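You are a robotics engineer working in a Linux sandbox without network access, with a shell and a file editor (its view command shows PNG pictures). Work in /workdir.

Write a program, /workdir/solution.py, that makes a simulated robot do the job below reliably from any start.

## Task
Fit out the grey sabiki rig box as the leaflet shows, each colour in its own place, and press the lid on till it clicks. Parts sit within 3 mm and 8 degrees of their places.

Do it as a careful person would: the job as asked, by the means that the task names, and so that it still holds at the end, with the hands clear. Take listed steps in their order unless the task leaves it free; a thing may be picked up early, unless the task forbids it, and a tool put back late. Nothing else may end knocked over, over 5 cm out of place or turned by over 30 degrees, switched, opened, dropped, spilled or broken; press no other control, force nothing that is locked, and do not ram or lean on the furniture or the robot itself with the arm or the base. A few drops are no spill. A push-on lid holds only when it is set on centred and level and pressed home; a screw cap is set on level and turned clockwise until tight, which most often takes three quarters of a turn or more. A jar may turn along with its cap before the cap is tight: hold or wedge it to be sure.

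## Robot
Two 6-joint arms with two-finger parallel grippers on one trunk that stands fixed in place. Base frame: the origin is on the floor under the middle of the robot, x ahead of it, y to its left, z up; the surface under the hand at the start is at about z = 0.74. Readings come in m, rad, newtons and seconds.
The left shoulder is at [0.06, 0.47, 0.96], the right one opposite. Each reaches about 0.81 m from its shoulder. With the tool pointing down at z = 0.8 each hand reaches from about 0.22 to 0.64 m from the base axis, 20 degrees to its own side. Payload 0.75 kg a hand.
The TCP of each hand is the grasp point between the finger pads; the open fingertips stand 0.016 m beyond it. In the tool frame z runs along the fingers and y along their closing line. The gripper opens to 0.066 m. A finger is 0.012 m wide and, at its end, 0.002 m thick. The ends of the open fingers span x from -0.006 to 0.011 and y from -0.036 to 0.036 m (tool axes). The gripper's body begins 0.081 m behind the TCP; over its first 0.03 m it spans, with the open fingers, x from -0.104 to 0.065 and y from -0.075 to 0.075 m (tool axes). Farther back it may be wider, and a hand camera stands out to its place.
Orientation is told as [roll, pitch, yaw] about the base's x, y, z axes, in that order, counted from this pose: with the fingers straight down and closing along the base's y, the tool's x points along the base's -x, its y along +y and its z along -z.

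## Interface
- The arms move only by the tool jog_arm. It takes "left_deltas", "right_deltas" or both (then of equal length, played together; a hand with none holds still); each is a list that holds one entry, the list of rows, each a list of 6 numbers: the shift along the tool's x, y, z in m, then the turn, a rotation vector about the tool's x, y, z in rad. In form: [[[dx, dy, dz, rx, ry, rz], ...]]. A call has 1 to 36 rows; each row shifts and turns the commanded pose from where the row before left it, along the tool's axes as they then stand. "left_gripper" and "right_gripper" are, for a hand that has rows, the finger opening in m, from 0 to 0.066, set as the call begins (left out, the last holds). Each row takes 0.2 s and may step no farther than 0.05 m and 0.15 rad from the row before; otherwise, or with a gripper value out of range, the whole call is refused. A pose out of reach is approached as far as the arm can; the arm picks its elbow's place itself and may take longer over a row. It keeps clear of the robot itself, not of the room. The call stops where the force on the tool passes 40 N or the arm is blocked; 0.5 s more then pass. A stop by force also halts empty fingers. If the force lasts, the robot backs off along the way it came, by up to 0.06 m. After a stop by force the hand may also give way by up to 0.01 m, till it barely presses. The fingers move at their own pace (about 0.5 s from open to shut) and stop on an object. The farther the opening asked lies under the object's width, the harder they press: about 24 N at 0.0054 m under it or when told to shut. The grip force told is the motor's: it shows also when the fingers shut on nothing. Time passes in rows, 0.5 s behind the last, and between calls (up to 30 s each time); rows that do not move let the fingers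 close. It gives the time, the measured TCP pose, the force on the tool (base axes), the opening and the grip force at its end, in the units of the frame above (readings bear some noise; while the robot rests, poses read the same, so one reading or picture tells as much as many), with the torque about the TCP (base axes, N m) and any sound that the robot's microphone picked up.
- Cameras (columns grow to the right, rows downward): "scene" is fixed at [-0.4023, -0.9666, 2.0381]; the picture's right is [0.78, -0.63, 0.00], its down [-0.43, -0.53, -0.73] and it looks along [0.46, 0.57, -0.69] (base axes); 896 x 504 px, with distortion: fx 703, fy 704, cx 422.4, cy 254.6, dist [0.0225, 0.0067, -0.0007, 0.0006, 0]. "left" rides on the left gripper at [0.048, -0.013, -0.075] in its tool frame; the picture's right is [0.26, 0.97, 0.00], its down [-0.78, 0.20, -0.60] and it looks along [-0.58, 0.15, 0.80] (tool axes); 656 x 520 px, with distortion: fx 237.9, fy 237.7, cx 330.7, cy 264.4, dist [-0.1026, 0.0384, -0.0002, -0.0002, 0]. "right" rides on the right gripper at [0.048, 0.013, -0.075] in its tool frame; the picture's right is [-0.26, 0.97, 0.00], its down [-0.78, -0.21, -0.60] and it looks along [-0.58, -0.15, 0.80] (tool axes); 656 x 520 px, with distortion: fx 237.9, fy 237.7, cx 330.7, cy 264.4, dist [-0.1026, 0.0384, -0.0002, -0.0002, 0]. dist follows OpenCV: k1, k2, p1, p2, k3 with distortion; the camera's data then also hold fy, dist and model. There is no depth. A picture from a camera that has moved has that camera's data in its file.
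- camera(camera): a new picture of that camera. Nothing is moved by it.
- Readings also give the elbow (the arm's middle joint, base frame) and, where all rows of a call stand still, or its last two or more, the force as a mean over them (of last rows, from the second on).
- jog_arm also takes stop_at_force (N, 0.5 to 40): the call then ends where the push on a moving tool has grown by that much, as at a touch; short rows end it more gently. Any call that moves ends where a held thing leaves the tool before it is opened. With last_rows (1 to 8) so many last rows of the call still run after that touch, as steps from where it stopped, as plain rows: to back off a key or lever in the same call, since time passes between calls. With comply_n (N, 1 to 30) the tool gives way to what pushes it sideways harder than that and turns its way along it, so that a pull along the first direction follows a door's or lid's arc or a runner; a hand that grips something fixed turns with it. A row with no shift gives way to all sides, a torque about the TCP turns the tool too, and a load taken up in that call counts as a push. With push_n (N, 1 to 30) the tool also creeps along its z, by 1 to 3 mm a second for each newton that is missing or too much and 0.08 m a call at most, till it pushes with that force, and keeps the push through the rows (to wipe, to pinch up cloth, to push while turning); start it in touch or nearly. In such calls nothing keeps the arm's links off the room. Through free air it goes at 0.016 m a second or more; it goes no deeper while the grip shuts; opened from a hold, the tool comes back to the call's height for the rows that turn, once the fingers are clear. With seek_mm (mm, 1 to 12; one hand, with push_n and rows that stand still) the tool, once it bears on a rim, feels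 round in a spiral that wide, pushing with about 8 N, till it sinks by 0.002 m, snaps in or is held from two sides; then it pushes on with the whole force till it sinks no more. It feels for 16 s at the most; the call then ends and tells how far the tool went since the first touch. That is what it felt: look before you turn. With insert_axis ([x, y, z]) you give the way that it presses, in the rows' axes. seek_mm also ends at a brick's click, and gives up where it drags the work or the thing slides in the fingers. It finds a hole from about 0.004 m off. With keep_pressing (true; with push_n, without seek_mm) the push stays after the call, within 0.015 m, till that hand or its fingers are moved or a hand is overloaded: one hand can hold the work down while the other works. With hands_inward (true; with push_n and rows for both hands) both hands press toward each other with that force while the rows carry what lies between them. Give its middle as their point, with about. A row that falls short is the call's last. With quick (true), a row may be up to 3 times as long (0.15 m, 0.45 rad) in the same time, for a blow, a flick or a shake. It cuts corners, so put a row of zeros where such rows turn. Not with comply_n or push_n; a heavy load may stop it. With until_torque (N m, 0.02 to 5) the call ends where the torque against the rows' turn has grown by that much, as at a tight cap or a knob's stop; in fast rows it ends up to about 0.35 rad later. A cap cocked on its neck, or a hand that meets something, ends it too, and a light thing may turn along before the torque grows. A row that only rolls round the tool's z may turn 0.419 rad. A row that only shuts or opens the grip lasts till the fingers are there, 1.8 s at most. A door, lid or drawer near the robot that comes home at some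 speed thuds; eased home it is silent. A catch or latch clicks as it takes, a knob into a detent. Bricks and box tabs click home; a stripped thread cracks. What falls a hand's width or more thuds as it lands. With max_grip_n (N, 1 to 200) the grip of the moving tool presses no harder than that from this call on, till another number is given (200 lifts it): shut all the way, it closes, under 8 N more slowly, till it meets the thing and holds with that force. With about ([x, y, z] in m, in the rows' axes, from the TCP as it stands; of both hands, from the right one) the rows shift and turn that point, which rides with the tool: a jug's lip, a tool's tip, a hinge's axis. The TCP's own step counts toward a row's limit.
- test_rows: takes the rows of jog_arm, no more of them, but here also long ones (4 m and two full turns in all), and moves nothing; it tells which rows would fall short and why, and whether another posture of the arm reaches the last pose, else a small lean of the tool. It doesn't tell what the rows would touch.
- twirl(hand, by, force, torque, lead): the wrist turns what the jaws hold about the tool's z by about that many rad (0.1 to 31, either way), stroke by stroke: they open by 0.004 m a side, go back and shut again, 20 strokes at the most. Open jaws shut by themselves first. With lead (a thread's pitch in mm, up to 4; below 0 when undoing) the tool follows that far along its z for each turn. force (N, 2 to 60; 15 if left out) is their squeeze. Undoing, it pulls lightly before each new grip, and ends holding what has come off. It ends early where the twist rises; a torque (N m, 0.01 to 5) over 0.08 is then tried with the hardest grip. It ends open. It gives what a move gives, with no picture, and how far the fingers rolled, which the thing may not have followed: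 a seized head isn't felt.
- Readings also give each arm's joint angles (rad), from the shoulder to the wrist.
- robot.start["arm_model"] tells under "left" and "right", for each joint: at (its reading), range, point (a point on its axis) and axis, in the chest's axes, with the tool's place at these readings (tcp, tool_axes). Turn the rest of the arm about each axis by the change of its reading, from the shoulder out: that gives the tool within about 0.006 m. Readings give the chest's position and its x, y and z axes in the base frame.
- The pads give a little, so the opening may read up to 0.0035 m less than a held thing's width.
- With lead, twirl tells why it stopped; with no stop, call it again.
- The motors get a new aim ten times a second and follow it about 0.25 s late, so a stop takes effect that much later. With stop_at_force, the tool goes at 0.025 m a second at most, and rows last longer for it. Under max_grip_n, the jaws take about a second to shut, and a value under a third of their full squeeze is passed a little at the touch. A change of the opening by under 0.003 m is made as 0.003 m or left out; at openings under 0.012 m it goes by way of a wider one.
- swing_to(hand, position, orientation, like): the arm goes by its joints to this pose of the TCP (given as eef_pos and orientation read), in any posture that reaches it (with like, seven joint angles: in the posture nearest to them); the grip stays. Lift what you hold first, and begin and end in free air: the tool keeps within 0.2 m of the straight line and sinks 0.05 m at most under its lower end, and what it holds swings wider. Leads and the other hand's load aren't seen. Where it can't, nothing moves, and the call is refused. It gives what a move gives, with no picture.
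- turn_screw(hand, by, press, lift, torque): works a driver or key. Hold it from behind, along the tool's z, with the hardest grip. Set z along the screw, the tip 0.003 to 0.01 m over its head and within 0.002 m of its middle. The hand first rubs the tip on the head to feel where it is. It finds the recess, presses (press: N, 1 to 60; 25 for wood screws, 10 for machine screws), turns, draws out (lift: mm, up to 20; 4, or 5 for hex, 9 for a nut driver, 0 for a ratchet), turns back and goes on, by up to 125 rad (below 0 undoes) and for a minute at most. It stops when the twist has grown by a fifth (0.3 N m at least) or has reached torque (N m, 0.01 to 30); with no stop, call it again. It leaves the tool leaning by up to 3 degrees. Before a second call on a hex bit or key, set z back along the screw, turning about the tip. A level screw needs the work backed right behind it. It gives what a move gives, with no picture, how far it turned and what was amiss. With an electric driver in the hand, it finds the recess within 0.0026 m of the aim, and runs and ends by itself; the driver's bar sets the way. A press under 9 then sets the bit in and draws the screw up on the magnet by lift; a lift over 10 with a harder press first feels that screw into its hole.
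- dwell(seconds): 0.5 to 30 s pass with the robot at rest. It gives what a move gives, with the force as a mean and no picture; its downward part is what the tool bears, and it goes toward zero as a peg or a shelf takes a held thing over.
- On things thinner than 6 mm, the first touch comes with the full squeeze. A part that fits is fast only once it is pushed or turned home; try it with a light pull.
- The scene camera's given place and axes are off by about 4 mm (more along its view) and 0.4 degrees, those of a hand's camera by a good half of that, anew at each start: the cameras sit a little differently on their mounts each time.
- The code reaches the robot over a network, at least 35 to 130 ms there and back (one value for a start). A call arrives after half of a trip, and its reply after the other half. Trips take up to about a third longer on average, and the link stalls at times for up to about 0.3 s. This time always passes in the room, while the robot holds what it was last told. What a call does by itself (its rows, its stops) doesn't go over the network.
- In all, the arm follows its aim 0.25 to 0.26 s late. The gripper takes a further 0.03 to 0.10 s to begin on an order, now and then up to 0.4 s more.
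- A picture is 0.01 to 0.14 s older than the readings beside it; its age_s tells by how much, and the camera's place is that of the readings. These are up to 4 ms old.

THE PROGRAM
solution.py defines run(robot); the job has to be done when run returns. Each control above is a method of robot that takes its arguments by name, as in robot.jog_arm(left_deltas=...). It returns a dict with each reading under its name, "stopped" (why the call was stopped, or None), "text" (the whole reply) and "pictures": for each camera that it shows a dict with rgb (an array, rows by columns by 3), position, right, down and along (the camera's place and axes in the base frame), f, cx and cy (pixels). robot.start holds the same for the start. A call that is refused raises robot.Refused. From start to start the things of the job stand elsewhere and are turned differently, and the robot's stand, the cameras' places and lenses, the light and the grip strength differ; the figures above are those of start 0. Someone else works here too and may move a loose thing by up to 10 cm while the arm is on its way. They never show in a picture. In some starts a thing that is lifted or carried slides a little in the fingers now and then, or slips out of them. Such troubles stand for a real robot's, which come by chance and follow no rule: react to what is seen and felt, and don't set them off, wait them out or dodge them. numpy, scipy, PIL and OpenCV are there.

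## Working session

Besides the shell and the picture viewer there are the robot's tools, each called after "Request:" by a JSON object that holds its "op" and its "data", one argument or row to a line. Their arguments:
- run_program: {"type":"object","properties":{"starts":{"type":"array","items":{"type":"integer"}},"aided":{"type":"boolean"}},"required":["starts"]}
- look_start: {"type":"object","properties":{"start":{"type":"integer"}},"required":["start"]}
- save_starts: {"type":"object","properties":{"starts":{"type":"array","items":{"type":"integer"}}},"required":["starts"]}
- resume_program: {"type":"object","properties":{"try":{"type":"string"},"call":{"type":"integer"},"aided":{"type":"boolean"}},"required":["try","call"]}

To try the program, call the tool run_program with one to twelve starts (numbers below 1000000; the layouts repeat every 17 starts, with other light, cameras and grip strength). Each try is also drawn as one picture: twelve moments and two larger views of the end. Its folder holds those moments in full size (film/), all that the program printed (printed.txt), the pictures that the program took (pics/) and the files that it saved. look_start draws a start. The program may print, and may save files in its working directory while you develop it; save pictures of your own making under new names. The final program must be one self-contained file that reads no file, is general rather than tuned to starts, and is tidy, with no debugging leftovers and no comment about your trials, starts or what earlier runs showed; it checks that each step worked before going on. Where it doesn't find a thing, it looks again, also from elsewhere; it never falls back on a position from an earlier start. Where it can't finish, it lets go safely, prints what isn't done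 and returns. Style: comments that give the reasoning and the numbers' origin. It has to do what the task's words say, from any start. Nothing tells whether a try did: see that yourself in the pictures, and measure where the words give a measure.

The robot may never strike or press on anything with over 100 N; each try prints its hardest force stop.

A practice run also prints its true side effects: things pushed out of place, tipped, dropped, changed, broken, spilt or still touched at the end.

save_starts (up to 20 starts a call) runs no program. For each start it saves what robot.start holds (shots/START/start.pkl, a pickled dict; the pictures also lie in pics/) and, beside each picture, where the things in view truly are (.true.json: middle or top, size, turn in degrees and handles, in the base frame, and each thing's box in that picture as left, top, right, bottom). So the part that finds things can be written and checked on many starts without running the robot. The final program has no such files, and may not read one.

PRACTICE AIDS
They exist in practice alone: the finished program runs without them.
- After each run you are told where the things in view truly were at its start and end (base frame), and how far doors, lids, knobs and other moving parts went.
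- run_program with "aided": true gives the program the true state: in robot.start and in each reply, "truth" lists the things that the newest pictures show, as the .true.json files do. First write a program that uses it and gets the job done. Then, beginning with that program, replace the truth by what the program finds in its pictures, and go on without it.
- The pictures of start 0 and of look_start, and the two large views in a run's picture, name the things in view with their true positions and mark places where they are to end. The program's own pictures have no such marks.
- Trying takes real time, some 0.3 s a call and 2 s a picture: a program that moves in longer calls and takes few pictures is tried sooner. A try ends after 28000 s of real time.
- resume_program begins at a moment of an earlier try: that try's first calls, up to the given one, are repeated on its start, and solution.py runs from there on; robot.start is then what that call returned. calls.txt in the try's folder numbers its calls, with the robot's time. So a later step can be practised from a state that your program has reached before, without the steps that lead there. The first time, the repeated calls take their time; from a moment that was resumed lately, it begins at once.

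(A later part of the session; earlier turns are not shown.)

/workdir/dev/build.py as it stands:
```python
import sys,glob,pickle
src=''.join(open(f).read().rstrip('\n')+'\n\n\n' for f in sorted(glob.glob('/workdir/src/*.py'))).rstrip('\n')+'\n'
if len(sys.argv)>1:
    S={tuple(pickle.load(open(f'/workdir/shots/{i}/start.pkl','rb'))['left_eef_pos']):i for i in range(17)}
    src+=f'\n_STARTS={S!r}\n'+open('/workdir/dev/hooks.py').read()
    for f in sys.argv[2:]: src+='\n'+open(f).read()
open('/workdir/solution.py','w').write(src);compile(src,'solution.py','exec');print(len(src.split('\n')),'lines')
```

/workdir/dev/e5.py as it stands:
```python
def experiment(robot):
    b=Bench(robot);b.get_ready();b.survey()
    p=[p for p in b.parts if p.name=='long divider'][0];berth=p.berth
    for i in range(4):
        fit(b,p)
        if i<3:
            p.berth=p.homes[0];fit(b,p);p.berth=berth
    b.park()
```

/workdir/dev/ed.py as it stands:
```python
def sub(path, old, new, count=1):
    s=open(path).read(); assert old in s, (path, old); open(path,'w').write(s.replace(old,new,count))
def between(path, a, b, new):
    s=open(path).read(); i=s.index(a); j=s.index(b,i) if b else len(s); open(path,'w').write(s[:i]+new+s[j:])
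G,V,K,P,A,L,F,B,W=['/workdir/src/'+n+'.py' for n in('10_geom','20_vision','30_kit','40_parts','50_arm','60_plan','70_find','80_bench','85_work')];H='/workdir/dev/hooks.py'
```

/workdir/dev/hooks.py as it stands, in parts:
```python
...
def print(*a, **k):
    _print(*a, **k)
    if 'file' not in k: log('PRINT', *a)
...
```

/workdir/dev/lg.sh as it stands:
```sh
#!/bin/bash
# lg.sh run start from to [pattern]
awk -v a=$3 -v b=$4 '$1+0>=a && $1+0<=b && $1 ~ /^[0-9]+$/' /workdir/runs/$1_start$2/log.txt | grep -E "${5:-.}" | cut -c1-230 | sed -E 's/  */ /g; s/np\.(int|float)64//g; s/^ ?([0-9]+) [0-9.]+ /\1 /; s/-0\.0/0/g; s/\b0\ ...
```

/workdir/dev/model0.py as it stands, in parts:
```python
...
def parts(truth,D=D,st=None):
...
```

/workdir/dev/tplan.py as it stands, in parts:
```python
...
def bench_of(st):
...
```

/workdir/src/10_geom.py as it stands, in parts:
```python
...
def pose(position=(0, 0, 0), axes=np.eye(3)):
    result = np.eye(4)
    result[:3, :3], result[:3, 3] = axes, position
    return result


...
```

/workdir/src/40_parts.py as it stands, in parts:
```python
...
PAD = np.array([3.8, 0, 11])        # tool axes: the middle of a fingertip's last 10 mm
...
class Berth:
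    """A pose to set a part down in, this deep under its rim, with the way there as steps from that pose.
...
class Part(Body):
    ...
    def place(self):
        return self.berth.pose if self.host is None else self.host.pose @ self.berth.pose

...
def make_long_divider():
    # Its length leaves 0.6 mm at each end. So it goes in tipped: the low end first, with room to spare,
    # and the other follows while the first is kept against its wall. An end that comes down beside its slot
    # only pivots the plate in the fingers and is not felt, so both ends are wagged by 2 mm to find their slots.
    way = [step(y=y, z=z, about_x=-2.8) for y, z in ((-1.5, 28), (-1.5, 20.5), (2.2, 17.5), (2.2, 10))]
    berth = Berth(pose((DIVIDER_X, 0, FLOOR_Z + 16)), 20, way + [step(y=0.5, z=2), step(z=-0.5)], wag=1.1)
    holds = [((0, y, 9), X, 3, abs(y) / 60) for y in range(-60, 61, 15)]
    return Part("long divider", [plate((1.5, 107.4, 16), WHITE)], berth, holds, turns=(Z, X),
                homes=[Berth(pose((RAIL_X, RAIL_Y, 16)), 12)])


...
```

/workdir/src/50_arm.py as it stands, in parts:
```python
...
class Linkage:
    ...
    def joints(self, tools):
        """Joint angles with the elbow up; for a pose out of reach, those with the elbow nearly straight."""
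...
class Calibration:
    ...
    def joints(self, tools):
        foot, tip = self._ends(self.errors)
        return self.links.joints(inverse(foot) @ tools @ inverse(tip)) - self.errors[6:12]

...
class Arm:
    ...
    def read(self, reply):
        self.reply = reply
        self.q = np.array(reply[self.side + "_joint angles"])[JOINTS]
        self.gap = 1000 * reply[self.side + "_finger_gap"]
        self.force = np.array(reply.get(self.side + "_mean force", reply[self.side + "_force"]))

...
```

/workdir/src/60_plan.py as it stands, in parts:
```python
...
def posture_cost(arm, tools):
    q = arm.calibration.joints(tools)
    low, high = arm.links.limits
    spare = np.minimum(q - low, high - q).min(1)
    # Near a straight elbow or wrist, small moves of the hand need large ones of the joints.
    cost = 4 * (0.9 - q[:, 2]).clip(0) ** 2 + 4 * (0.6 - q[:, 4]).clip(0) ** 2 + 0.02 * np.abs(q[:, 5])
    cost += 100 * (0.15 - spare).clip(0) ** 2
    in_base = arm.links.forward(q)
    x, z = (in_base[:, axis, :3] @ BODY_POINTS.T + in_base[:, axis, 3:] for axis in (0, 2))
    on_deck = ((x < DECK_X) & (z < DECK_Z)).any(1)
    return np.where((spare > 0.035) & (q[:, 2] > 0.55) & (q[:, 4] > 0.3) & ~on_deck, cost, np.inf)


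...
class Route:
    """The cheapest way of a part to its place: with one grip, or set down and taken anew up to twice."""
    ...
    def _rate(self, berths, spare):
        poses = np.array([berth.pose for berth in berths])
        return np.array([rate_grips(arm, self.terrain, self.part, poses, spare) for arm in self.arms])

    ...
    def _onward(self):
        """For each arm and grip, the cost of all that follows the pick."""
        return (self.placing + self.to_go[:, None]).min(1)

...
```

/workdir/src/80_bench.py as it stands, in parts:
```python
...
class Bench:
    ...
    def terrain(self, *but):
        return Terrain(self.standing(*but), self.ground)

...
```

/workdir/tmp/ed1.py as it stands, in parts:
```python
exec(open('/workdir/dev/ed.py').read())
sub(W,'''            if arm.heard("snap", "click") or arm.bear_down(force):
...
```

```bash
cd /workdir && cat dev/fake.py | head -50 | cut -c1-220; sed -n 1,200p tmp/fake/log.txt | grep -E "^ +2[5-8] " | cut -c1-220
```

```text
# crude stand-in for the simulator: play model, no contacts
import os,sys
os.environ['OMP_NUM_THREADS']='1'
st=int(sys.argv[1]);os.makedirs('/workdir/tmp/fake/pics',exist_ok=True);os.chdir('/workdir/tmp/fake')
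exec(compile(open('/workdir/solution.py').read(),'/workdir/solution.py','exec'))
import json,pickle
def truth(st):
    seen={}
    for c in ['scene','right','left']:
        for t in json.load(open(f'/workdir/shots/{st}/pics/000_{c}.true.json'))['things']: seen[t['name']]=t
    return list(seen.values())
class Fake:
    class Refused(Exception): pass
    def __init__(s):
        s.start=pickle.load(open(f'/workdir/shots/{st}/start.pkl','rb'));s.start['truth']=truth(st);s.t=0;s.n=0
        o=np.array([480+50*(st==15),10-50*(st==0)+50*(st in(1,8,10,15)),758.]);s.A={};rng=np.random.default_rng(1)
        for h in('left','right'):
            a=Arm(s,h);a.calibration=c=Calibration(a.links,pose(o),a.q);c.errors=rng.multivariate_normal(np.zeros(18),c.cov*.5);a.sag=a.sag+rng.normal(size=6)*.002;s.A[h]=a
        s.kit=Body(kit_shape());s.P=[p for g in leaflet_steps() for p in g];T={t['name']:t for t in s.start['truth']}
        for p in s.P:
            if p.name=='lid': p.pose=pose((-25,-255,23))
            elif 'winder' in p.name: p.pose=p.homes[['yellow','blue','red','purple','green','orange','teal'].index(p.name.split()[0])].pose
            elif p.homes: p.pose=p.homes[0].pose
            else:
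                t=T[p.name];R=rotation(Z*(t['yaw']+90)*DEG)
                if t['tilt']>45: R=rotation(Z*t['yaw']*DEG)@rotation(X*np.pi/2)
                p.pose=pose(np.array(t['centre'])*1000-o,R)
    def rep(s):
        r=dict(t=s.t,stopped=None,text='');s.n+=1
        for h,a in s.A.items():
            r[h+'_joint angles']=np.insert(np.round(a.q/.0015)*.0015,2,0).tolist();r[h+'_finger_gap']=a.gap/1000;r[h+'_force']=[0,0,0];r[h+'_finger_force']=0
        return r
    def go(s,a):
        sag,play=a._band(a.q);c=a.links.joints(pose(s.noise)@a.aim)+sag;a.q=a.q.clip(c-play*.9,c+play*.9)
        if a.load: a.load.pose=a.tool@a.in_hand
    noise=np.zeros(3)
    def swing_to(s,hand,position,orientation,like):
        a=s.A[hand];a.aim=pose(1000*np.array(position),Rotation.from_euler('xyz',orientation).as_matrix()@TOOL_DOWN);s.go(a);s.t+=2;return s.rep()
    def jog_arm(s,**k):
        h='left' if 'left_deltas' in k else 'right';a=s.A[h];g=k.get(h+'_gripper');rows=np.array(k[h+'_deltas'][0])
        assert 1<=len(rows)<=36 and np.linalg.norm(rows[:,:3],axis=1).max()<=.05 and np.linalg.norm(rows[:,3:],axis=1).max()<=.15
        if g is not None:
            a.gap=g*1000
            if g==0:
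                ln=np.linspace(-30,30,301)
                for p in s.P:
                    pts=carry(inverse(p.pose)@a.tool,PAD+ln[:,None]*Y);ins=np.zeros(301,bool)
                    for so in p.shape.solids: ins|=(pts@so.normals.T<so.offsets).all(1)
                    if ins[130:170].any():
                        a.gap=np.ptp(ln[ins])-1;p.pose=pose(-a.tool[:3,1]*ln[ins].mean())@p.pose;a.load=p;a.in_hand=inverse(a.tool)@p.pose;break
  25   43.2     move  r at [  80.7 -312.6   42.2] off (0.5 -0.4 -0.7 | 0.0 0.0 -0.0) lag [ 1  8 -4 -3  5  2] sag [ 0  4  9  0 -1 -2] F [0, 0, 0] gap 1.8
  25   43.2    passes (0.0 0.0 7.5 | 0.0 0.0 0.0) True part off (0.5 -0.4 6.8 | 0.0 0.0 -0.0)
  26   44.8     move  r at [  80.  -312.8   33.7] off (-0.3 -0.6 -1.3 | -0.0 0.1 0.1) lag [-3  6  2 -4  3 -2] sag [ 0  4  9  0 -1 -2] F [0, 0, 0] gap 1.8
  26   44.8    passes (0.0 0.0 -0.5 | 0.0 0.0 0.0) True part off (-0.4 -0.6 -1.8 | -0.0 0.1 0.1)
  26   44.8   GO_IN long divider True height -0.5 final
  26   44.8 FAKE released long divider (90.6 -250.5 -6.8 | -0.4 0.1 0.0)
  27   45.8     fingers r 17.0 -> 17.0 N 0 {}
  28   48.2     move  r at [  80.4 -313.1   67.8] off (0.5 -0.3 3.0 | 0.0 -0.2 -0.0) lag [ 0 42 11  3 -2 -3] sag [ 0  4  9  0 -1 -2] F [0, 0, 0] gap 17.0
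  28   48.2  pick long divider None
  28   48.2 PRINT long divider: the fingers have no room around it
```

```bash
cd /workdir && grep -E "pick|berth|travel|load|see|lined" tmp/fake/log.txt | sed -n 4,24p | cut -c1-200; cat dev/tmc.py | cut -c1-250
```

```text
  16   24.4   travel r [-210.   -3.  214.] z [ 0.5   0.   -0.87] q [ 1.27  0.77  0.76 -0.5   1.47  1.29]
  17   24.4  pick long divider ('right', 11, 3.0)
  18   32.0   travel r [  80. -314.   78.] z [ 0.    0.61 -0.79] q [ 0.14  1.01  0.78  0.74  1.41 -1.54]
  19   32.0    see long divider True 0.85/250 moved (0.1 -0.0 0.0 | -0.1 0.1 -0.1) at [  80.1 -250.    16. ] (2, 0.15)
  22   36.4    see long divider True 0.82/56 moved (-1.2 0.3 -0.0 | 1.2 -0.4 0.2) at [  78.9 -249.7   16. ] (2, 0.15)
  22   36.4  berth (array([  80., -250.,   16.]), np.False_)
  23   40.0   travel r [  80. -312.   63.] z [ 0.    0.59 -0.81] q [ 0.15  1.09  0.64  0.68  1.46 -1.47]
  24   40.0    load 0.17 0.85/109  from grip (1.1 0.2 0.7 | 0.1 0.8 -0.1) at [  81.  -250.3   48.6]
  28   48.2  pick long divider None
  29   55.0   travel r [   7. -263.  150.] z [ 0.57  0.   -0.82] q [ 0.57  0.49  1.45 -0.37  0.86  0.82]
  31   58.4   travel r [  12. -183.  207.] z [ 0.57  0.   -0.82] q [ 0.71  0.68  0.96 -0.37  1.18  0.82]
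  32   58.4  pick long divider ('right', 11, 3.0)
  33   65.2   travel r [  78. -315.   78.] z [ 0.03  0.61 -0.79] q [ 0.15  1.02  0.75  0.7   1.4  -1.52]
  34   65.2    see long divider True 0.83/217 moved (0.7 0.5 -0.0 | 0.9 1.5 0.1) at [  79.3 -250.3   16. ] (2, 0.15)
  37   69.6    see long divider True 0.82/50 moved (-0.7 0.1 -0.0 | 0.9 0.3 -0.0) at [  78.7 -249.9   16. ] (2, 0.15)
  37   69.6  berth (array([  80., -250.,   16.]), np.False_)
  38   73.4   travel r [  80. -315.   62.] z [-0.   0.6 -0.8] q [ 0.15  1.09  0.66  0.69  1.45 -1.48]
  39   73.4    load 0.17 0.85/102  from grip (1.9 0.5 0.9 | -0.5 1.3 0.5) at [  78.8 -251.8   41.7]
  43   81.8  pick long divider None
  44   88.8   travel r [   7. -263.  150.] z [ 0.57  0.   -0.82] q [ 0.58  0.5   1.44 -0.41  0.86  0.85]
  46   92.2   travel r [  12. -183.  207.] z [ 0.57  0.   -0.82] q [ 0.71  0.68  0.94 -0.37  1.19  0.82]
# plan feasibility of single parts under random calibration errors
exec(open('/workdir/dev/tplan.py').read().split("if __name__")[0])
rng=np.random.default_rng(1)
st=int(sys.argv[1]);key=sys.argv[2]
for k in range(int(sys.argv[3])):
    b=bench_of(st)
    for a in b.arms:
        w,v=np.linalg.eigh(a.calibration.doubt);T0=a.calibration.tool(a.q)
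        while True:
            a.calibration.errors=v@(np.sqrt(w.clip(0))*rng.normal(size=18))*0.8
            q=a.links.joints(pose((480,0,800),TOOL_DOWN));d=difference(a.calibration.tool(q),a.calibration.tool(q,np.zeros(18)))
            if np.linalg.norm(d[:3])<14: break
        if a.side=='right': D=d
    for p in b.parts:
        if key in p.name: break
        p.pose=p.place
    if k%2 and 'tube' in key: p.pose=p.righted(pose(p.pose[:3,3])@turn(Z*np.pi)@pose(axes=p.pose[:3,:3]))
    t=time.time();print(st,k,D[:3].round(),(D[3:]/DEG).round(),plan(b,p),'%.1fs'%(time.time()-t),flush=True)
```

```bash
cd /workdir && cat > tmp/t8.py <<'E'
import sys;sys.argv=['x']
exec(open('/workdir/dev/tplan.py').read().split("if __name__")[0])
b=bench_of(15);p=[p for p in b.parts if p.name=='long divider'][0]
for q in b.parts[:5]: q.pose=q.place
r=Route(p,b.arms,b.terrain(p));a=b.arms[0];print('crank',a.links.crank)
pk=r._rate([Berth(p.pose,0)],0)[0,0];tot=pk+r._onward()[0]
for g in np.argsort(tot)[:10]:
    t=p.place@p.grips[g];print(g,'y',(p.grips[g]@pose(PAD))[1,3].round(),'z',t[:3,2],'x',t[:3,0],'pick %.2f place %.2f'%(pk[g],r._onward()[0][g]),a.calibration.joints(p.pose@p.grips[g]),a.calibration.joints(t))
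E
python3 tmp/t8.py
```

```text
crank 0.19589520838306762
8 y -60.0 z [ 0.    0.5  -0.87] x [0.   0.87 0.5 ] pick 0.75 place 1.20 [0.2  0.99 0.97 0.57 1.14 1.54] [0.67 1.1  0.73 0.48 1.02 2.05]
9 y -60.0 z [ 0.    0.5  -0.87] x [ 0.   -0.87 -0.5 ] pick 0.93 place 1.33 [ 0.21  0.99  0.96  0.57  1.15 -1.58] [ 0.68  1.12  0.68  0.47  1.05 -1.07]
104 y -45.0 z [ 0.    0.5  -0.87] x [0.   0.87 0.5 ] pick 0.63 place 1.84 [0.23 1.   0.94 0.57 1.14 1.57] [0.69 1.16 0.6  0.45 1.08 2.1 ]
107 y -45.0 z [ 0.    0.61 -0.79] x [ 0.   -0.79 -0.61] pick 1.08 place 1.51 [ 0.2   1.    0.97  0.72  1.14 -1.68] [ 0.66  1.11  0.74  0.63  0.95 -1.19]
11 y -60.0 z [ 0.    0.61 -0.79] x [ 0.   -0.79 -0.61] pick 1.21 place 1.41 [ 0.17  0.99  0.99  0.72  1.14 -1.71] [ 0.64  1.06  0.85  0.66  0.92 -1.25]
203 y -30.0 z [ 0.    0.61 -0.79] x [ 0.   -0.79 -0.61] pick 0.95 place 2.42 [ 0.22  1.02  0.94  0.72  1.13 -1.65] [ 0.68  1.17  0.62  0.6   0.99 -1.13]
301 y -15.0 z [ 0.    0.71 -0.71] x [ 0.   -0.71 -0.71] pick 1.18 place 2.66 [ 0.21  1.05  0.95  0.87  1.13 -1.74] [ 0.68  1.18  0.67  0.78  0.91 -1.27]
856 y 60.0 z [ 0.   -0.5  -0.87] x [ 0.    0.87 -0.5 ] pick inf place 1.73 [ 0.68  1.28  0.37 -0.41  1.82  2.21] [ 0.99  1.28  0.37 -0.3   1.93  2.51]
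857 y 60.0 z [ 0.   -0.5  -0.87] x [ 0.   -0.87  0.5 ] pick inf place 1.60 [ 0.68  1.28  0.37 -0.41  1.82 -0.92] [ 0.99  1.28  0.37 -0.3   1.93 -0.62]
858 y 60.0 z [ 0.   -0.38 -0.92] x [ 0.    0.92 -0.38] pick inf place inf [ 0.65  1.26  0.37 -0.31  1.75  2.2 ] [ 0.97  1.26  0.37 -0.23  1.83  2.52]
```

```bash
cd /workdir && cat > tmp/p1.py <<'E'
exec(open('/workdir/dev/ed.py').read())
sub(L,"(spare > 0.035) & (q[:, 2] > 0.55)","(spare > 0.02) & (q[:, 2] > 0.45)")
sub(L,"    cost += 100 * (0.15 - spare).clip(0) ** 2\n","    cost += 100 * (0.15 - spare).clip(0) ** 2 + 40 * (0.65 - q[:, 2]).clip(0) ** 2\n")
sub(P,"for y in range(-60, 61, 15)]","for y in range(-90, 91, 15)]")
E
python3 tmp/p1.py; python3 dev/tmc.py 15 long 10 | cut -c1-170 & (python3 dev/build.py dev dev/e5.py; python3 dev/fake.py 15 2>&1 | tail -5;  grep -E "pick|GO_IN|FIT|PRINT|Error" tmp/fake/log.txt | head -12); wait
```

```text
2267 lines
15 0 [-6.  8.  6.] [ 2.  0. -3.] r!22>22 0.1s
15 1 [-8. -0.  7.] [-2.  1. -2.] r!22>22 0.1s
15 2 [-7.  5. -0.] [ 1. -1. -5.] r!22>22 0.1s
15 3 [ 4.  4. -1.] [-1. -2.  1.] r29>29 0.1s
15 4 [ 3. -8. -3.] [2. 0. 2.] r!22>22 0.1s
15 5 [-5. -3.  2.] [ 4. -4.  5.] r!37>37 0.1s
15 6 [ 4.  3. -5.] [ 4. -2. -4.] r!29>29 0.1s
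15 7 [-6.  9. -3.] [-1.  2.  6.] r29>29 0.1s
15 8 [-8.  1.  0.] [ 4. -0.  1.] r!22>22 0.1s
15 9 [-12.  -6.  -3.] [-4.  0. -0.] r!22>22 0.1s
  17   24.4  pick long divider ('right', 9, 3.0)
  36   67.6   GO_IN long divider True height -0.5 final
  39   71.2 == FIT long divider True (-1.2 0.2 0.0 | 0.3 -0.5 0.3)
  39   71.2  pick long divider ('right', 9, 3.0)
  48   89.4   GO_IN long divider True height -0.5 final
  51   93.2 == FIT long divider True (-1.4 -0.5 -0.0 | 2.5 -1.4 0.1)
  51   93.2  pick long divider ('right', 9, 3.0)
  65  120.8   GO_IN long divider True height -0.5 final
  68  124.2 == FIT long divider True (1.6 0.1 0.0 | -2.0 -1.3 -0.7)
  68  124.2  pick long divider ('right', 8, 3.0)
  78  148.6   GO_IN long divider True height -0.5 final
  81  152.2 == FIT long divider True (-0.1 -0.1 -0.0 | 0.3 0.5 0.0)
```

```bash
cd /workdir && cat > tmp/p1.py <<'E'
exec(open('/workdir/dev/ed.py').read())
sub(P,"X, 3, abs(y) / 60) for y in range(-90, 91, 15)]","X, 3, abs(y) / 90 + (y / 75) ** 2) for y in range(-90, 91, 15)]")
E
python3 tmp/p1.py; python3 dev/build.py dev dev/e5.py; cat > dev/ld.sh <<'E'
r=$1; shift
for s in "$@"; do echo "$s: "; dev/lg.sh $r $s 0 2000 | awk '/berth/{fin=($0~/\[-11/)} /pick long/{g=$5 $6} !fin{next} /berth/{printf "%s ", g} /lined/{sub(/.*part off /,""); split($0,a,/[( )]+/); printf "[L%s,%s", a[2],a[3]} /passes/{f=($0~/False/); sub(/.*part off /,""); split($0,a,/[( )]+/); printf " %s,%s,%s%s", a[2],a[3],a[4],f?"!":""} /GO_IN/{printf " %s] ", substr($5,1,1)} /FIT|PRINT/{sub(/.*divider/,""); print}' | cut -c1-420; done
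E
```

```text
2267 lines
```

Request:
{"op": "run_program", "data": {
  "starts": [15,117,105,106,110]
}}

```text
start 15: the program ran to its end; ended at 401 s after 179 calls; force stops 0; side effects: none; picture: runs/015_start15/film.png
truly, at the start (base frame, m): sinker rack middle [0.39, 0.135, 0.773], turned -90.0 degrees; thinnest pencil sinker middle [0.375, 0.29, 0.783], turned -90.0 degrees; thin pencil sinker middle [0.375, 0.37, 0.783], turned -90.0 degrees; thick pencil sinker middle [0.375, 0.25, 0.783], turned -90.0 degrees; thickest pencil sinker middle [0.375, 0.33, 0.783], turned -90.0 degrees; long divider middle [0.61, -0.19, 0.774], turned -90.0 degrees; short divider middle [0.39, 0.04, 0.775], turned -90.0 degrees; short divider middle [0.39, -0.005, 0.775], turned -90.0 degrees; green bead tube middle [0.419, -0.093, 0.781], turned -19.0 degrees; pink bead tube middle [0.447, 0.073, 0.781], turned 91.0 degrees; snap carton middle [0.418, -0.145, 0.782], turned -167.0 degrees; red rig winder middle [0.515, 0.279, 0.784], turned 0.0 degrees; orange rig winder middle [0.515, 0.381, 0.784], turned 0.0 degrees; yellow rig winder middle [0.515, 0.211, 0.784], turned 0.0 degrees; green rig winder middle [0.515, 0.347, 0.784], turned 0.0 degrees; teal rig winder middle [0.515, 0.415, 0.784], turned 0.0 degrees
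truly, at the end (base frame, m): sinker rack middle [0.39, 0.135, 0.773], turned -90.0 degrees; thinnest pencil sinker middle [0.375, 0.29, 0.783], turned -90.0 degrees; thin pencil sinker middle [0.375, 0.37, 0.783], turned -90.0 degrees; thick pencil sinker middle [0.375, 0.25, 0.783], turned -90.0 degrees; thickest pencil sinker middle [0.375, 0.33, 0.783], turned -90.0 degrees; long divider middle [0.52, 0.063, 0.785], turned -90.0 degrees; short divider middle [0.39, 0.04, 0.775], turned -90.0 degrees; short divider middle [0.39, -0.005, 0.775], turned -90.0 degrees; green bead tube middle [0.419, -0.093, 0.781], turned -19.0 degrees; pink bead tube middle [0.447, 0.073, 0.781], turned 91.0 degrees; snap carton middle [0.418, -0.145, 0.782], turned -167.0 degrees; red rig winder middle [0.515, 0.279, 0.785], turned 0.0 degrees; orange rig winder middle [0.515, 0.381, 0.785], turned 0.0 degrees; yellow rig winder middle [0.515, 0.211, 0.785], turned 0.0 degrees; green rig winder middle [0.515, 0.347, 0.785], turned 0.0 degrees; teal rig winder middle [0.515, 0.415, 0.785], turned -180.0 degrees

start 117: the program ran to its end; ended at 455 s after 212 calls; force stops 0; side effects: none; picture: runs/015_start117/film.png
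truly, at the start (base frame, m): sinker rack middle [0.39, 0.135, 0.773], turned -90.0 degrees; thinnest pencil sinker middle [0.375, 0.29, 0.783], turned -90.0 degrees; thin pencil sinker middle [0.375, 0.37, 0.783], turned -90.0 degrees; thick pencil sinker middle [0.375, 0.25, 0.783], turned -90.0 degrees; thickest pencil sinker middle [0.375, 0.33, 0.783], turned -90.0 degrees; long divider middle [0.61, -0.19, 0.774], turned -90.0 degrees; short divider middle [0.39, 0.04, 0.775], turned -90.0 degrees; short divider middle [0.39, -0.005, 0.775], turned -90.0 degrees; green bead tube middle [0.419, -0.093, 0.781], turned -19.0 degrees; pink bead tube middle [0.447, 0.073, 0.781], turned 91.0 degrees; snap carton middle [0.418, -0.145, 0.782], turned -167.0 degrees; red rig winder middle [0.515, 0.279, 0.784], turned 0.0 degrees; orange rig winder middle [0.515, 0.381, 0.784], turned 0.0 degrees; yellow rig winder middle [0.515, 0.211, 0.784], turned 0.0 degrees; green rig winder middle [0.515, 0.347, 0.784], turned 0.0 degrees; teal rig winder middle [0.515, 0.415, 0.784], turned 0.0 degrees
truly, at the end (base frame, m): sinker rack middle [0.389, 0.135, 0.773], turned -90.0 degrees; thinnest pencil sinker middle [0.374, 0.29, 0.783], turned -90.0 degrees; thin pencil sinker middle [0.375, 0.37, 0.783], turned -90.0 degrees; thick pencil sinker middle [0.374, 0.25, 0.783], turned -90.0 degrees; thickest pencil sinker middle [0.374, 0.33, 0.783], turned -90.0 degrees; long divider middle [0.515, 0.059, 0.784], turned -90.0 degrees; short divider middle [0.389, 0.04, 0.775], turned -90.0 degrees; short divider middle [0.389, -0.005, 0.775], turned -90.0 degrees; green bead tube middle [0.417, -0.093, 0.781], turned -19.0 degrees; pink bead tube middle [0.446,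 0.073, 0.781], turned 91.0 degrees; snap carton middle [0.416, -0.145, 0.782], turned -168.0 degrees; red rig winder middle [0.515, 0.279, 0.785], turned 180.0 degrees; orange rig winder middle [0.515, 0.381, 0.785], turned 180.0 degrees; yellow rig winder middle [0.515, 0.211, 0.785], turned 180.0 degrees; green rig winder middle [0.515, 0.347, 0.785], turned 180.0 degrees; teal rig winder middle [0.515, 0.415, 0.785], turned 180.0 degrees

start 105: the program ran to its end; ended at 469 s after 228 calls; force stops 0; side effects: none; picture: runs/015_start105/film.png
truly, at the start (base frame, m): sinker rack middle [0.318, 0.052, 0.773], turned 171.0 degrees; thinnest pencil sinker middle [0.325, 0.24, 0.783], turned -90.0 degrees; thin pencil sinker middle [0.325, 0.32, 0.783], turned -90.0 degrees; thick pencil sinker middle [0.325, 0.2, 0.783], turned -90.0 degrees; thickest pencil sinker middle [0.325, 0.28, 0.783], turned -90.0 degrees; long divider middle [0.56, -0.24, 0.774], turned -90.0 degrees; short divider middle [0.34, -0.01, 0.775], turned -90.0 degrees; short divider middle [0.34, -0.055, 0.775], turned -90.0 degrees; green bead tube middle [0.615, -0.215, 0.751], turned 71.0 degrees; pink bead tube middle [0.388, -0.086, 0.781], turned 53.0 degrees; snap carton middle [0.33, -0.114, 0.782], turned -69.0 degrees; red rig winder middle [0.465, 0.229, 0.784], turned 0.0 degrees; orange rig winder middle [0.465, 0.331, 0.784], turned 0.0 degrees; yellow rig winder middle [0.465, 0.161, 0.784], turned 0.0 degrees; green rig winder middle [0.465, 0.297, 0.784], turned 0.0 degrees; teal rig winder middle [0.465, 0.365, 0.784], turned 0.0 degrees
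truly, at the end (base frame, m): sinker rack middle [0.318, 0.052, 0.773], turned 171.0 degrees; thinnest pencil sinker middle [0.325, 0.24, 0.783], turned -90.0 degrees; thin pencil sinker middle [0.325, 0.32, 0.783], turned -90.0 degrees; thick pencil sinker middle [0.325, 0.2, 0.783], turned -90.0 degrees; thickest pencil sinker middle [0.325, 0.28, 0.783], turned -90.0 degrees; long divider middle [0.468, 0.009, 0.778], turned -90.0 degrees; short divider middle [0.34, -0.01, 0.775], turned -90.0 degrees; short divider middle [0.34, -0.055, 0.775], turned -90.0 degrees; pink bead tube middle [0.388, -0.086, 0.781], turned 53.0 degrees; snap carton middle [0.33, -0.114, 0.782], turned -69.0 degrees; red rig winder middle [0.465, 0.229, 0.785], turned -180.0 degrees; orange rig winder middle [0.465, 0.331, 0.785], turned -180.0 degrees; yellow rig winder middle [0.465, 0.161, 0.785], turned -180.0 degrees; green rig winder middle [0.465, 0.297, 0.785], turned -180.0 degrees; teal rig winder middle [0.465, 0.365, 0.785], turned -180.0 degrees; blue rig winder middle [0.465, 0.195, 0.785], turned -180.0 degrees

start 106: the program ran to its end; ended at 782 s after 354 calls; force stops 0; side effects: none; picture: runs/015_start106/film.png
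truly, at the start (base frame, m): sinker rack middle [0.327, 0.063, 0.773], turned -177.0 degrees; thinnest pencil sinker middle [0.325, 0.24, 0.783], turned -90.0 degrees; thin pencil sinker middle [0.325, 0.32, 0.783], turned -90.0 degrees; thick pencil sinker middle [0.325, 0.2, 0.783], turned -90.0 degrees; thickest pencil sinker middle [0.325, 0.28, 0.783], turned -90.0 degrees; long divider middle [0.56, -0.24, 0.774], turned -90.0 degrees; short divider middle [0.34, -0.01, 0.775], turned -90.0 degrees; short divider middle [0.34, -0.055, 0.775], turned -90.0 degrees; green bead tube middle [0.611, -0.258, 0.763], turned -140.0 degrees; pink bead tube middle [0.61, -0.077, 0.751], turned -72.0 degrees; snap carton middle [0.316, -0.241, 0.782], turned -24.0 degrees; red rig winder middle [0.465, 0.229, 0.784], turned 0.0 degrees; orange rig winder middle [0.465, 0.331, 0.784], turned 0.0 degrees; yellow rig winder middle [0.465, 0.161, 0.784], turned 0.0 degrees; green rig winder middle [0.465, 0.297, 0.784], turned 0.0 degrees; teal rig winder middle [0.465, 0.365, 0.784], turned 0.0 degrees
truly, at the end (base frame, m): sinker rack middle [0.327, 0.063, 0.773], turned -177.0 degrees; thinnest pencil sinker middle [0.325, 0.24, 0.783], turned -90.0 degrees; thin pencil sinker middle [0.325, 0.32, 0.783], turned -90.0 degrees; thick pencil sinker middle [0.325, 0.2, 0.783], turned -90.0 degrees; thickest pencil sinker middle [0.325, 0.28, 0.783], turned -90.0 degrees; long divider middle [0.56, -0.24, 0.774], turned -90.0 degrees; short divider middle [0.34, -0.01, 0.775], turned -90.0 degrees; short divider middle [0.34, -0.055, 0.775], turned -90.0 degrees; green bead tube middle [0.611, -0.258, 0.763], turned -140.0 degrees; pink bead tube middle [0.611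, -0.077, 0.751], turned -72.0 degrees; snap carton middle [0.316, -0.241, 0.782], turned -24.0 degrees; red rig winder middle [0.465, 0.229, 0.785], turned 0.0 degrees; orange rig winder middle [0.465, 0.331, 0.785], turned 0.0 degrees; yellow rig winder middle [0.465, 0.161, 0.785], turned 0.0 degrees; green rig winder middle [0.465, 0.297, 0.785], turned 0.0 degrees; teal rig winder middle [0.465, 0.365, 0.785], turned 0.0 degrees
long divider: it slipped out of the fingers
long divider: it is nowhere to be seen
long divider: it is nowhere to be seen
long divider: it is nowhere to be seen
long divider: it is nowhere to be seen
long divider: it is nowhere to be seen
long divider: it is nowhere to be seen
long divider: it is nowhere to be seen

start 110: the program ran to its end; ended at 371 s after 182 calls; force stops 0; side effects: none; picture: runs/015_start110/film.png
truly, at the start (base frame, m): sinker rack middle [0.34, 0.135, 0.773], turned -90.0 degrees; thinnest pencil sinker middle [0.325, 0.29, 0.783], turned -90.0 degrees; thin pencil sinker middle [0.325, 0.37, 0.783], turned -90.0 degrees; thick pencil sinker middle [0.325, 0.25, 0.783], turned -90.0 degrees; thickest pencil sinker middle [0.325, 0.33, 0.783], turned -90.0 degrees; long divider middle [0.56, -0.19, 0.774], turned -90.0 degrees; short divider middle [0.34, 0.04, 0.775], turned -90.0 degrees; short divider middle [0.34, -0.005, 0.775], turned -90.0 degrees; green bead tube middle [0.324, -0.128, 0.781], turned 10.0 degrees; pink bead tube middle [0.564, 0.101, 0.781], turned 34.0 degrees; snap carton middle [0.331, -0.083, 0.782], turned -105.0 degrees; red rig winder middle [0.465, 0.279, 0.784], turned 0.0 degrees; orange rig winder middle [0.465, 0.381, 0.784], turned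 0.0 degrees; yellow rig winder middle [0.465, 0.211, 0.784], turned 0.0 degrees; green rig winder middle [0.465, 0.347, 0.784], turned 0.0 degrees; teal rig winder middle [0.465, 0.415, 0.784], turned 0.0 degrees
truly, at the end (base frame, m): sinker rack middle [0.34, 0.135, 0.773], turned -90.0 degrees; thinnest pencil sinker middle [0.325, 0.29, 0.783], turned -90.0 degrees; thin pencil sinker middle [0.325, 0.37, 0.783], turned -90.0 degrees; thick pencil sinker middle [0.325, 0.25, 0.783], turned -90.0 degrees; long divider middle [0.469, 0.061, 0.778], turned -91.0 degrees; short divider middle [0.34, 0.04, 0.775], turned -90.0 degrees; short divider middle [0.34, -0.005, 0.775], turned -90.0 degrees; green bead tube middle [0.324, -0.128, 0.781], turned 10.0 degrees; pink bead tube middle [0.564, 0.101, 0.781], turned 34.0 degrees; snap carton middle [0.331, -0.083, 0.782], turned -105.0 degrees; red rig winder middle [0.465, 0.279, 0.785], turned -180.0 degrees; orange rig winder middle [0.465, 0.381, 0.785], turned -180.0 degrees; yellow rig winder middle [0.465, 0.211, 0.785], turned -180.0 degrees; green rig winder middle [0.465, 0.347, 0.785], turned -180.0 degrees; teal rig winder middle [0.465, 0.415, 0.785], turned -180.0 degrees; blue rig winder middle [0.465, 0.245, 0.785], turned -180.0 degrees
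```

```bash
cd /workdir && wc -l src/*.py && bash dev/ld.sh 015 15 117 106 2>&1 | head -120
```

```text
   196 src/10_geom.py
   275 src/20_vision.py
    62 src/30_kit.py
   272 src/40_parts.py
   309 src/50_arm.py
   229 src/60_plan.py
   171 src/70_find.py
   240 src/80_bench.py
   367 src/85_work.py
  2121 total
15: 
('right',200, [L-3.1,-3.0 -1.4,-2.2,14.5 3.1,-1.5,16.9 5.4,-1.7,16.3! F] [L-0.6,-2.7 -0.8,-1.5,15.2 0.6,1.8,15.4 1.5,1.6,9.8 0.6,1.6,3.9 0.8,1.5,4.0 T]  True (-1.7 0.3 0 | 0.2 6.3 0)
('right',200, [L0.3,-1.7 -1.3,-1.2,14.0 0.5,1.1,18.1 0.5,-0.2,6.4 0.8,0.4,4.4 -0.1,0.5,4.5 T]  True (-1.5 0.4 0 | -0.1 5.9 0.2)
('right',200, [L-0.5,-1.5 -1.0,-3.7,16.6 4.5,-2.8,18.7 3.5,-3.3,13.8! F] [L-1.1,-1.7 -0.3,-3.0,16.9 -0.1,1.4,17.3 -0.6,1.2,8.3 1.1,-0.6,-1.3 1.2,0,-0.4 T]  True (-1.5 0.4 0 | -0.2 4.8 0)
('right',200, [L-1.6,-2.7 0.6,-0.8,20.1 2.2,2.5,23.7! F] [L-0.1,-2.5 -1.8,-0.8,17.0 0.2,2.0,17.6 0.4,1.5,7.5 0.1,0.9,0.8 0.3,2.0,3.3 T]  True (0.8 0.3 0 | -0.3 3.6 0.4)
117: 
('right',200, [L0.9,-1.8 -0.4,-2.9,16.2 -0.1,1.7,16.7 0.1,0.7,7.0 1.0,0.9,4.5 0.8,0,3.6 T]  True (-1.4 0 0 | -1.2 4.6 0.2)
('right',200, [L0.9,-3.8 -3.0,-2.1,14.3 0.3,1.4,16.2 1.3,2.2,13.1! F] [L-0.5,-1.6 -0.9,-2.0,17.7 0.5,0.6,15.3 -1.0,1.7,5.5 0.6,1.2,7.7! F] [L-2.4,-1.2 0.3,-1.9,16.2 -0.5,0.9,8.5 -1.8,0,-2.8 1.3,1.6,10.7! F] [L-1.0,-0.6 0.6,-1.7,18.0 -0.1,0,19.6 -3.5,1.2,5.5 5.1,2.0,16.2! F] [L-1.9,-0.5 -2.2,-1.7,18.7 0,1.2,17.4 -0.5,2.0,10.0 0.3,-0.1,0.9 0,0.2,0.1 T]  True (-1.7 -0.1 0 | -1.0 4.6 0)
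('right',200, [L1.0,-1.9 0.6,-1.1,21.4 1.6,1.1,17.7 1.4,0.8,12.3 2.4,2.8,17.0! F] [L-0.2,-0.5 -0.2,-1.0,20.6 0,3.8,22.6! F] [L0.1,-1.7 -0.9,-1.7,17.9 0.1,0.8,16.8 1.7,3.2,12.1 0.3,1.8,4.1 0.1,1.1,1.9 T]  True (-1.3 0.1 0 | -1.2 4.5 0.2)
('right',296, [L-1.9,-2.2 -0.1,-2.3,17.9 0.1,1.1,16.7 0.7,2.5,9.7 -0.1,0.4,3.4 -0.3,0,-0.2 T]  True (0 0 0 | 0 0 0)
106: 
('right',582, [L0.2,-1.8 0.7,-1.1,19.6 0.5,1.4,16.7 0.4,0.9,7.9 -0.2,-0.2,1.1 0.7,0.2,0.5 T]  True (0 0.1 0 | -0.2 -0.4 -0.1)
('right',582, [L-0.7,-1.9 -0.6,-0.6,21.6 0.7,2.3,19.5 1.4,2.7,13.0! F] [L-1.0,-2.5 0.9,-1.7,21.1 1.8,1.6,19.7 1.9,4.2,10.3 2.1,2.0,10.3! F] [L0.1,-2.9 0.3,0,21.6 2.3,2.7,18.8 1.6,4.6,10.9 0.5,3.4,9.5! F] [L-0.8,-0.5 1.7,-1.3,19.6 1.9,2.3,17.8 1.9,3.7,9.9 2.4,2.3,9.7! F] [L-0.6,-2.1 -1.4,-0.6,21.0 -0.1,2.7,19.7 0.9,3.0,11.9 0.8,1.8,9.8! F] [L0.8,-1.8 -0.2,-1.3,15.3 -0.1,3.0,18.8 0.7,4.4,12.3 1.5,3.7,9.7! F] [L-1.0,-2.
('right',582, [L0.7,-1.8 -0.9,-0.9,18.6 0.9,0,16.5 0.1,0.4,6.9 0.2,1.1,3.4 0.2,1.1,3.4 T]  True (-0.6 0.9 0 | -0.5 -0.1 -0.3)
```

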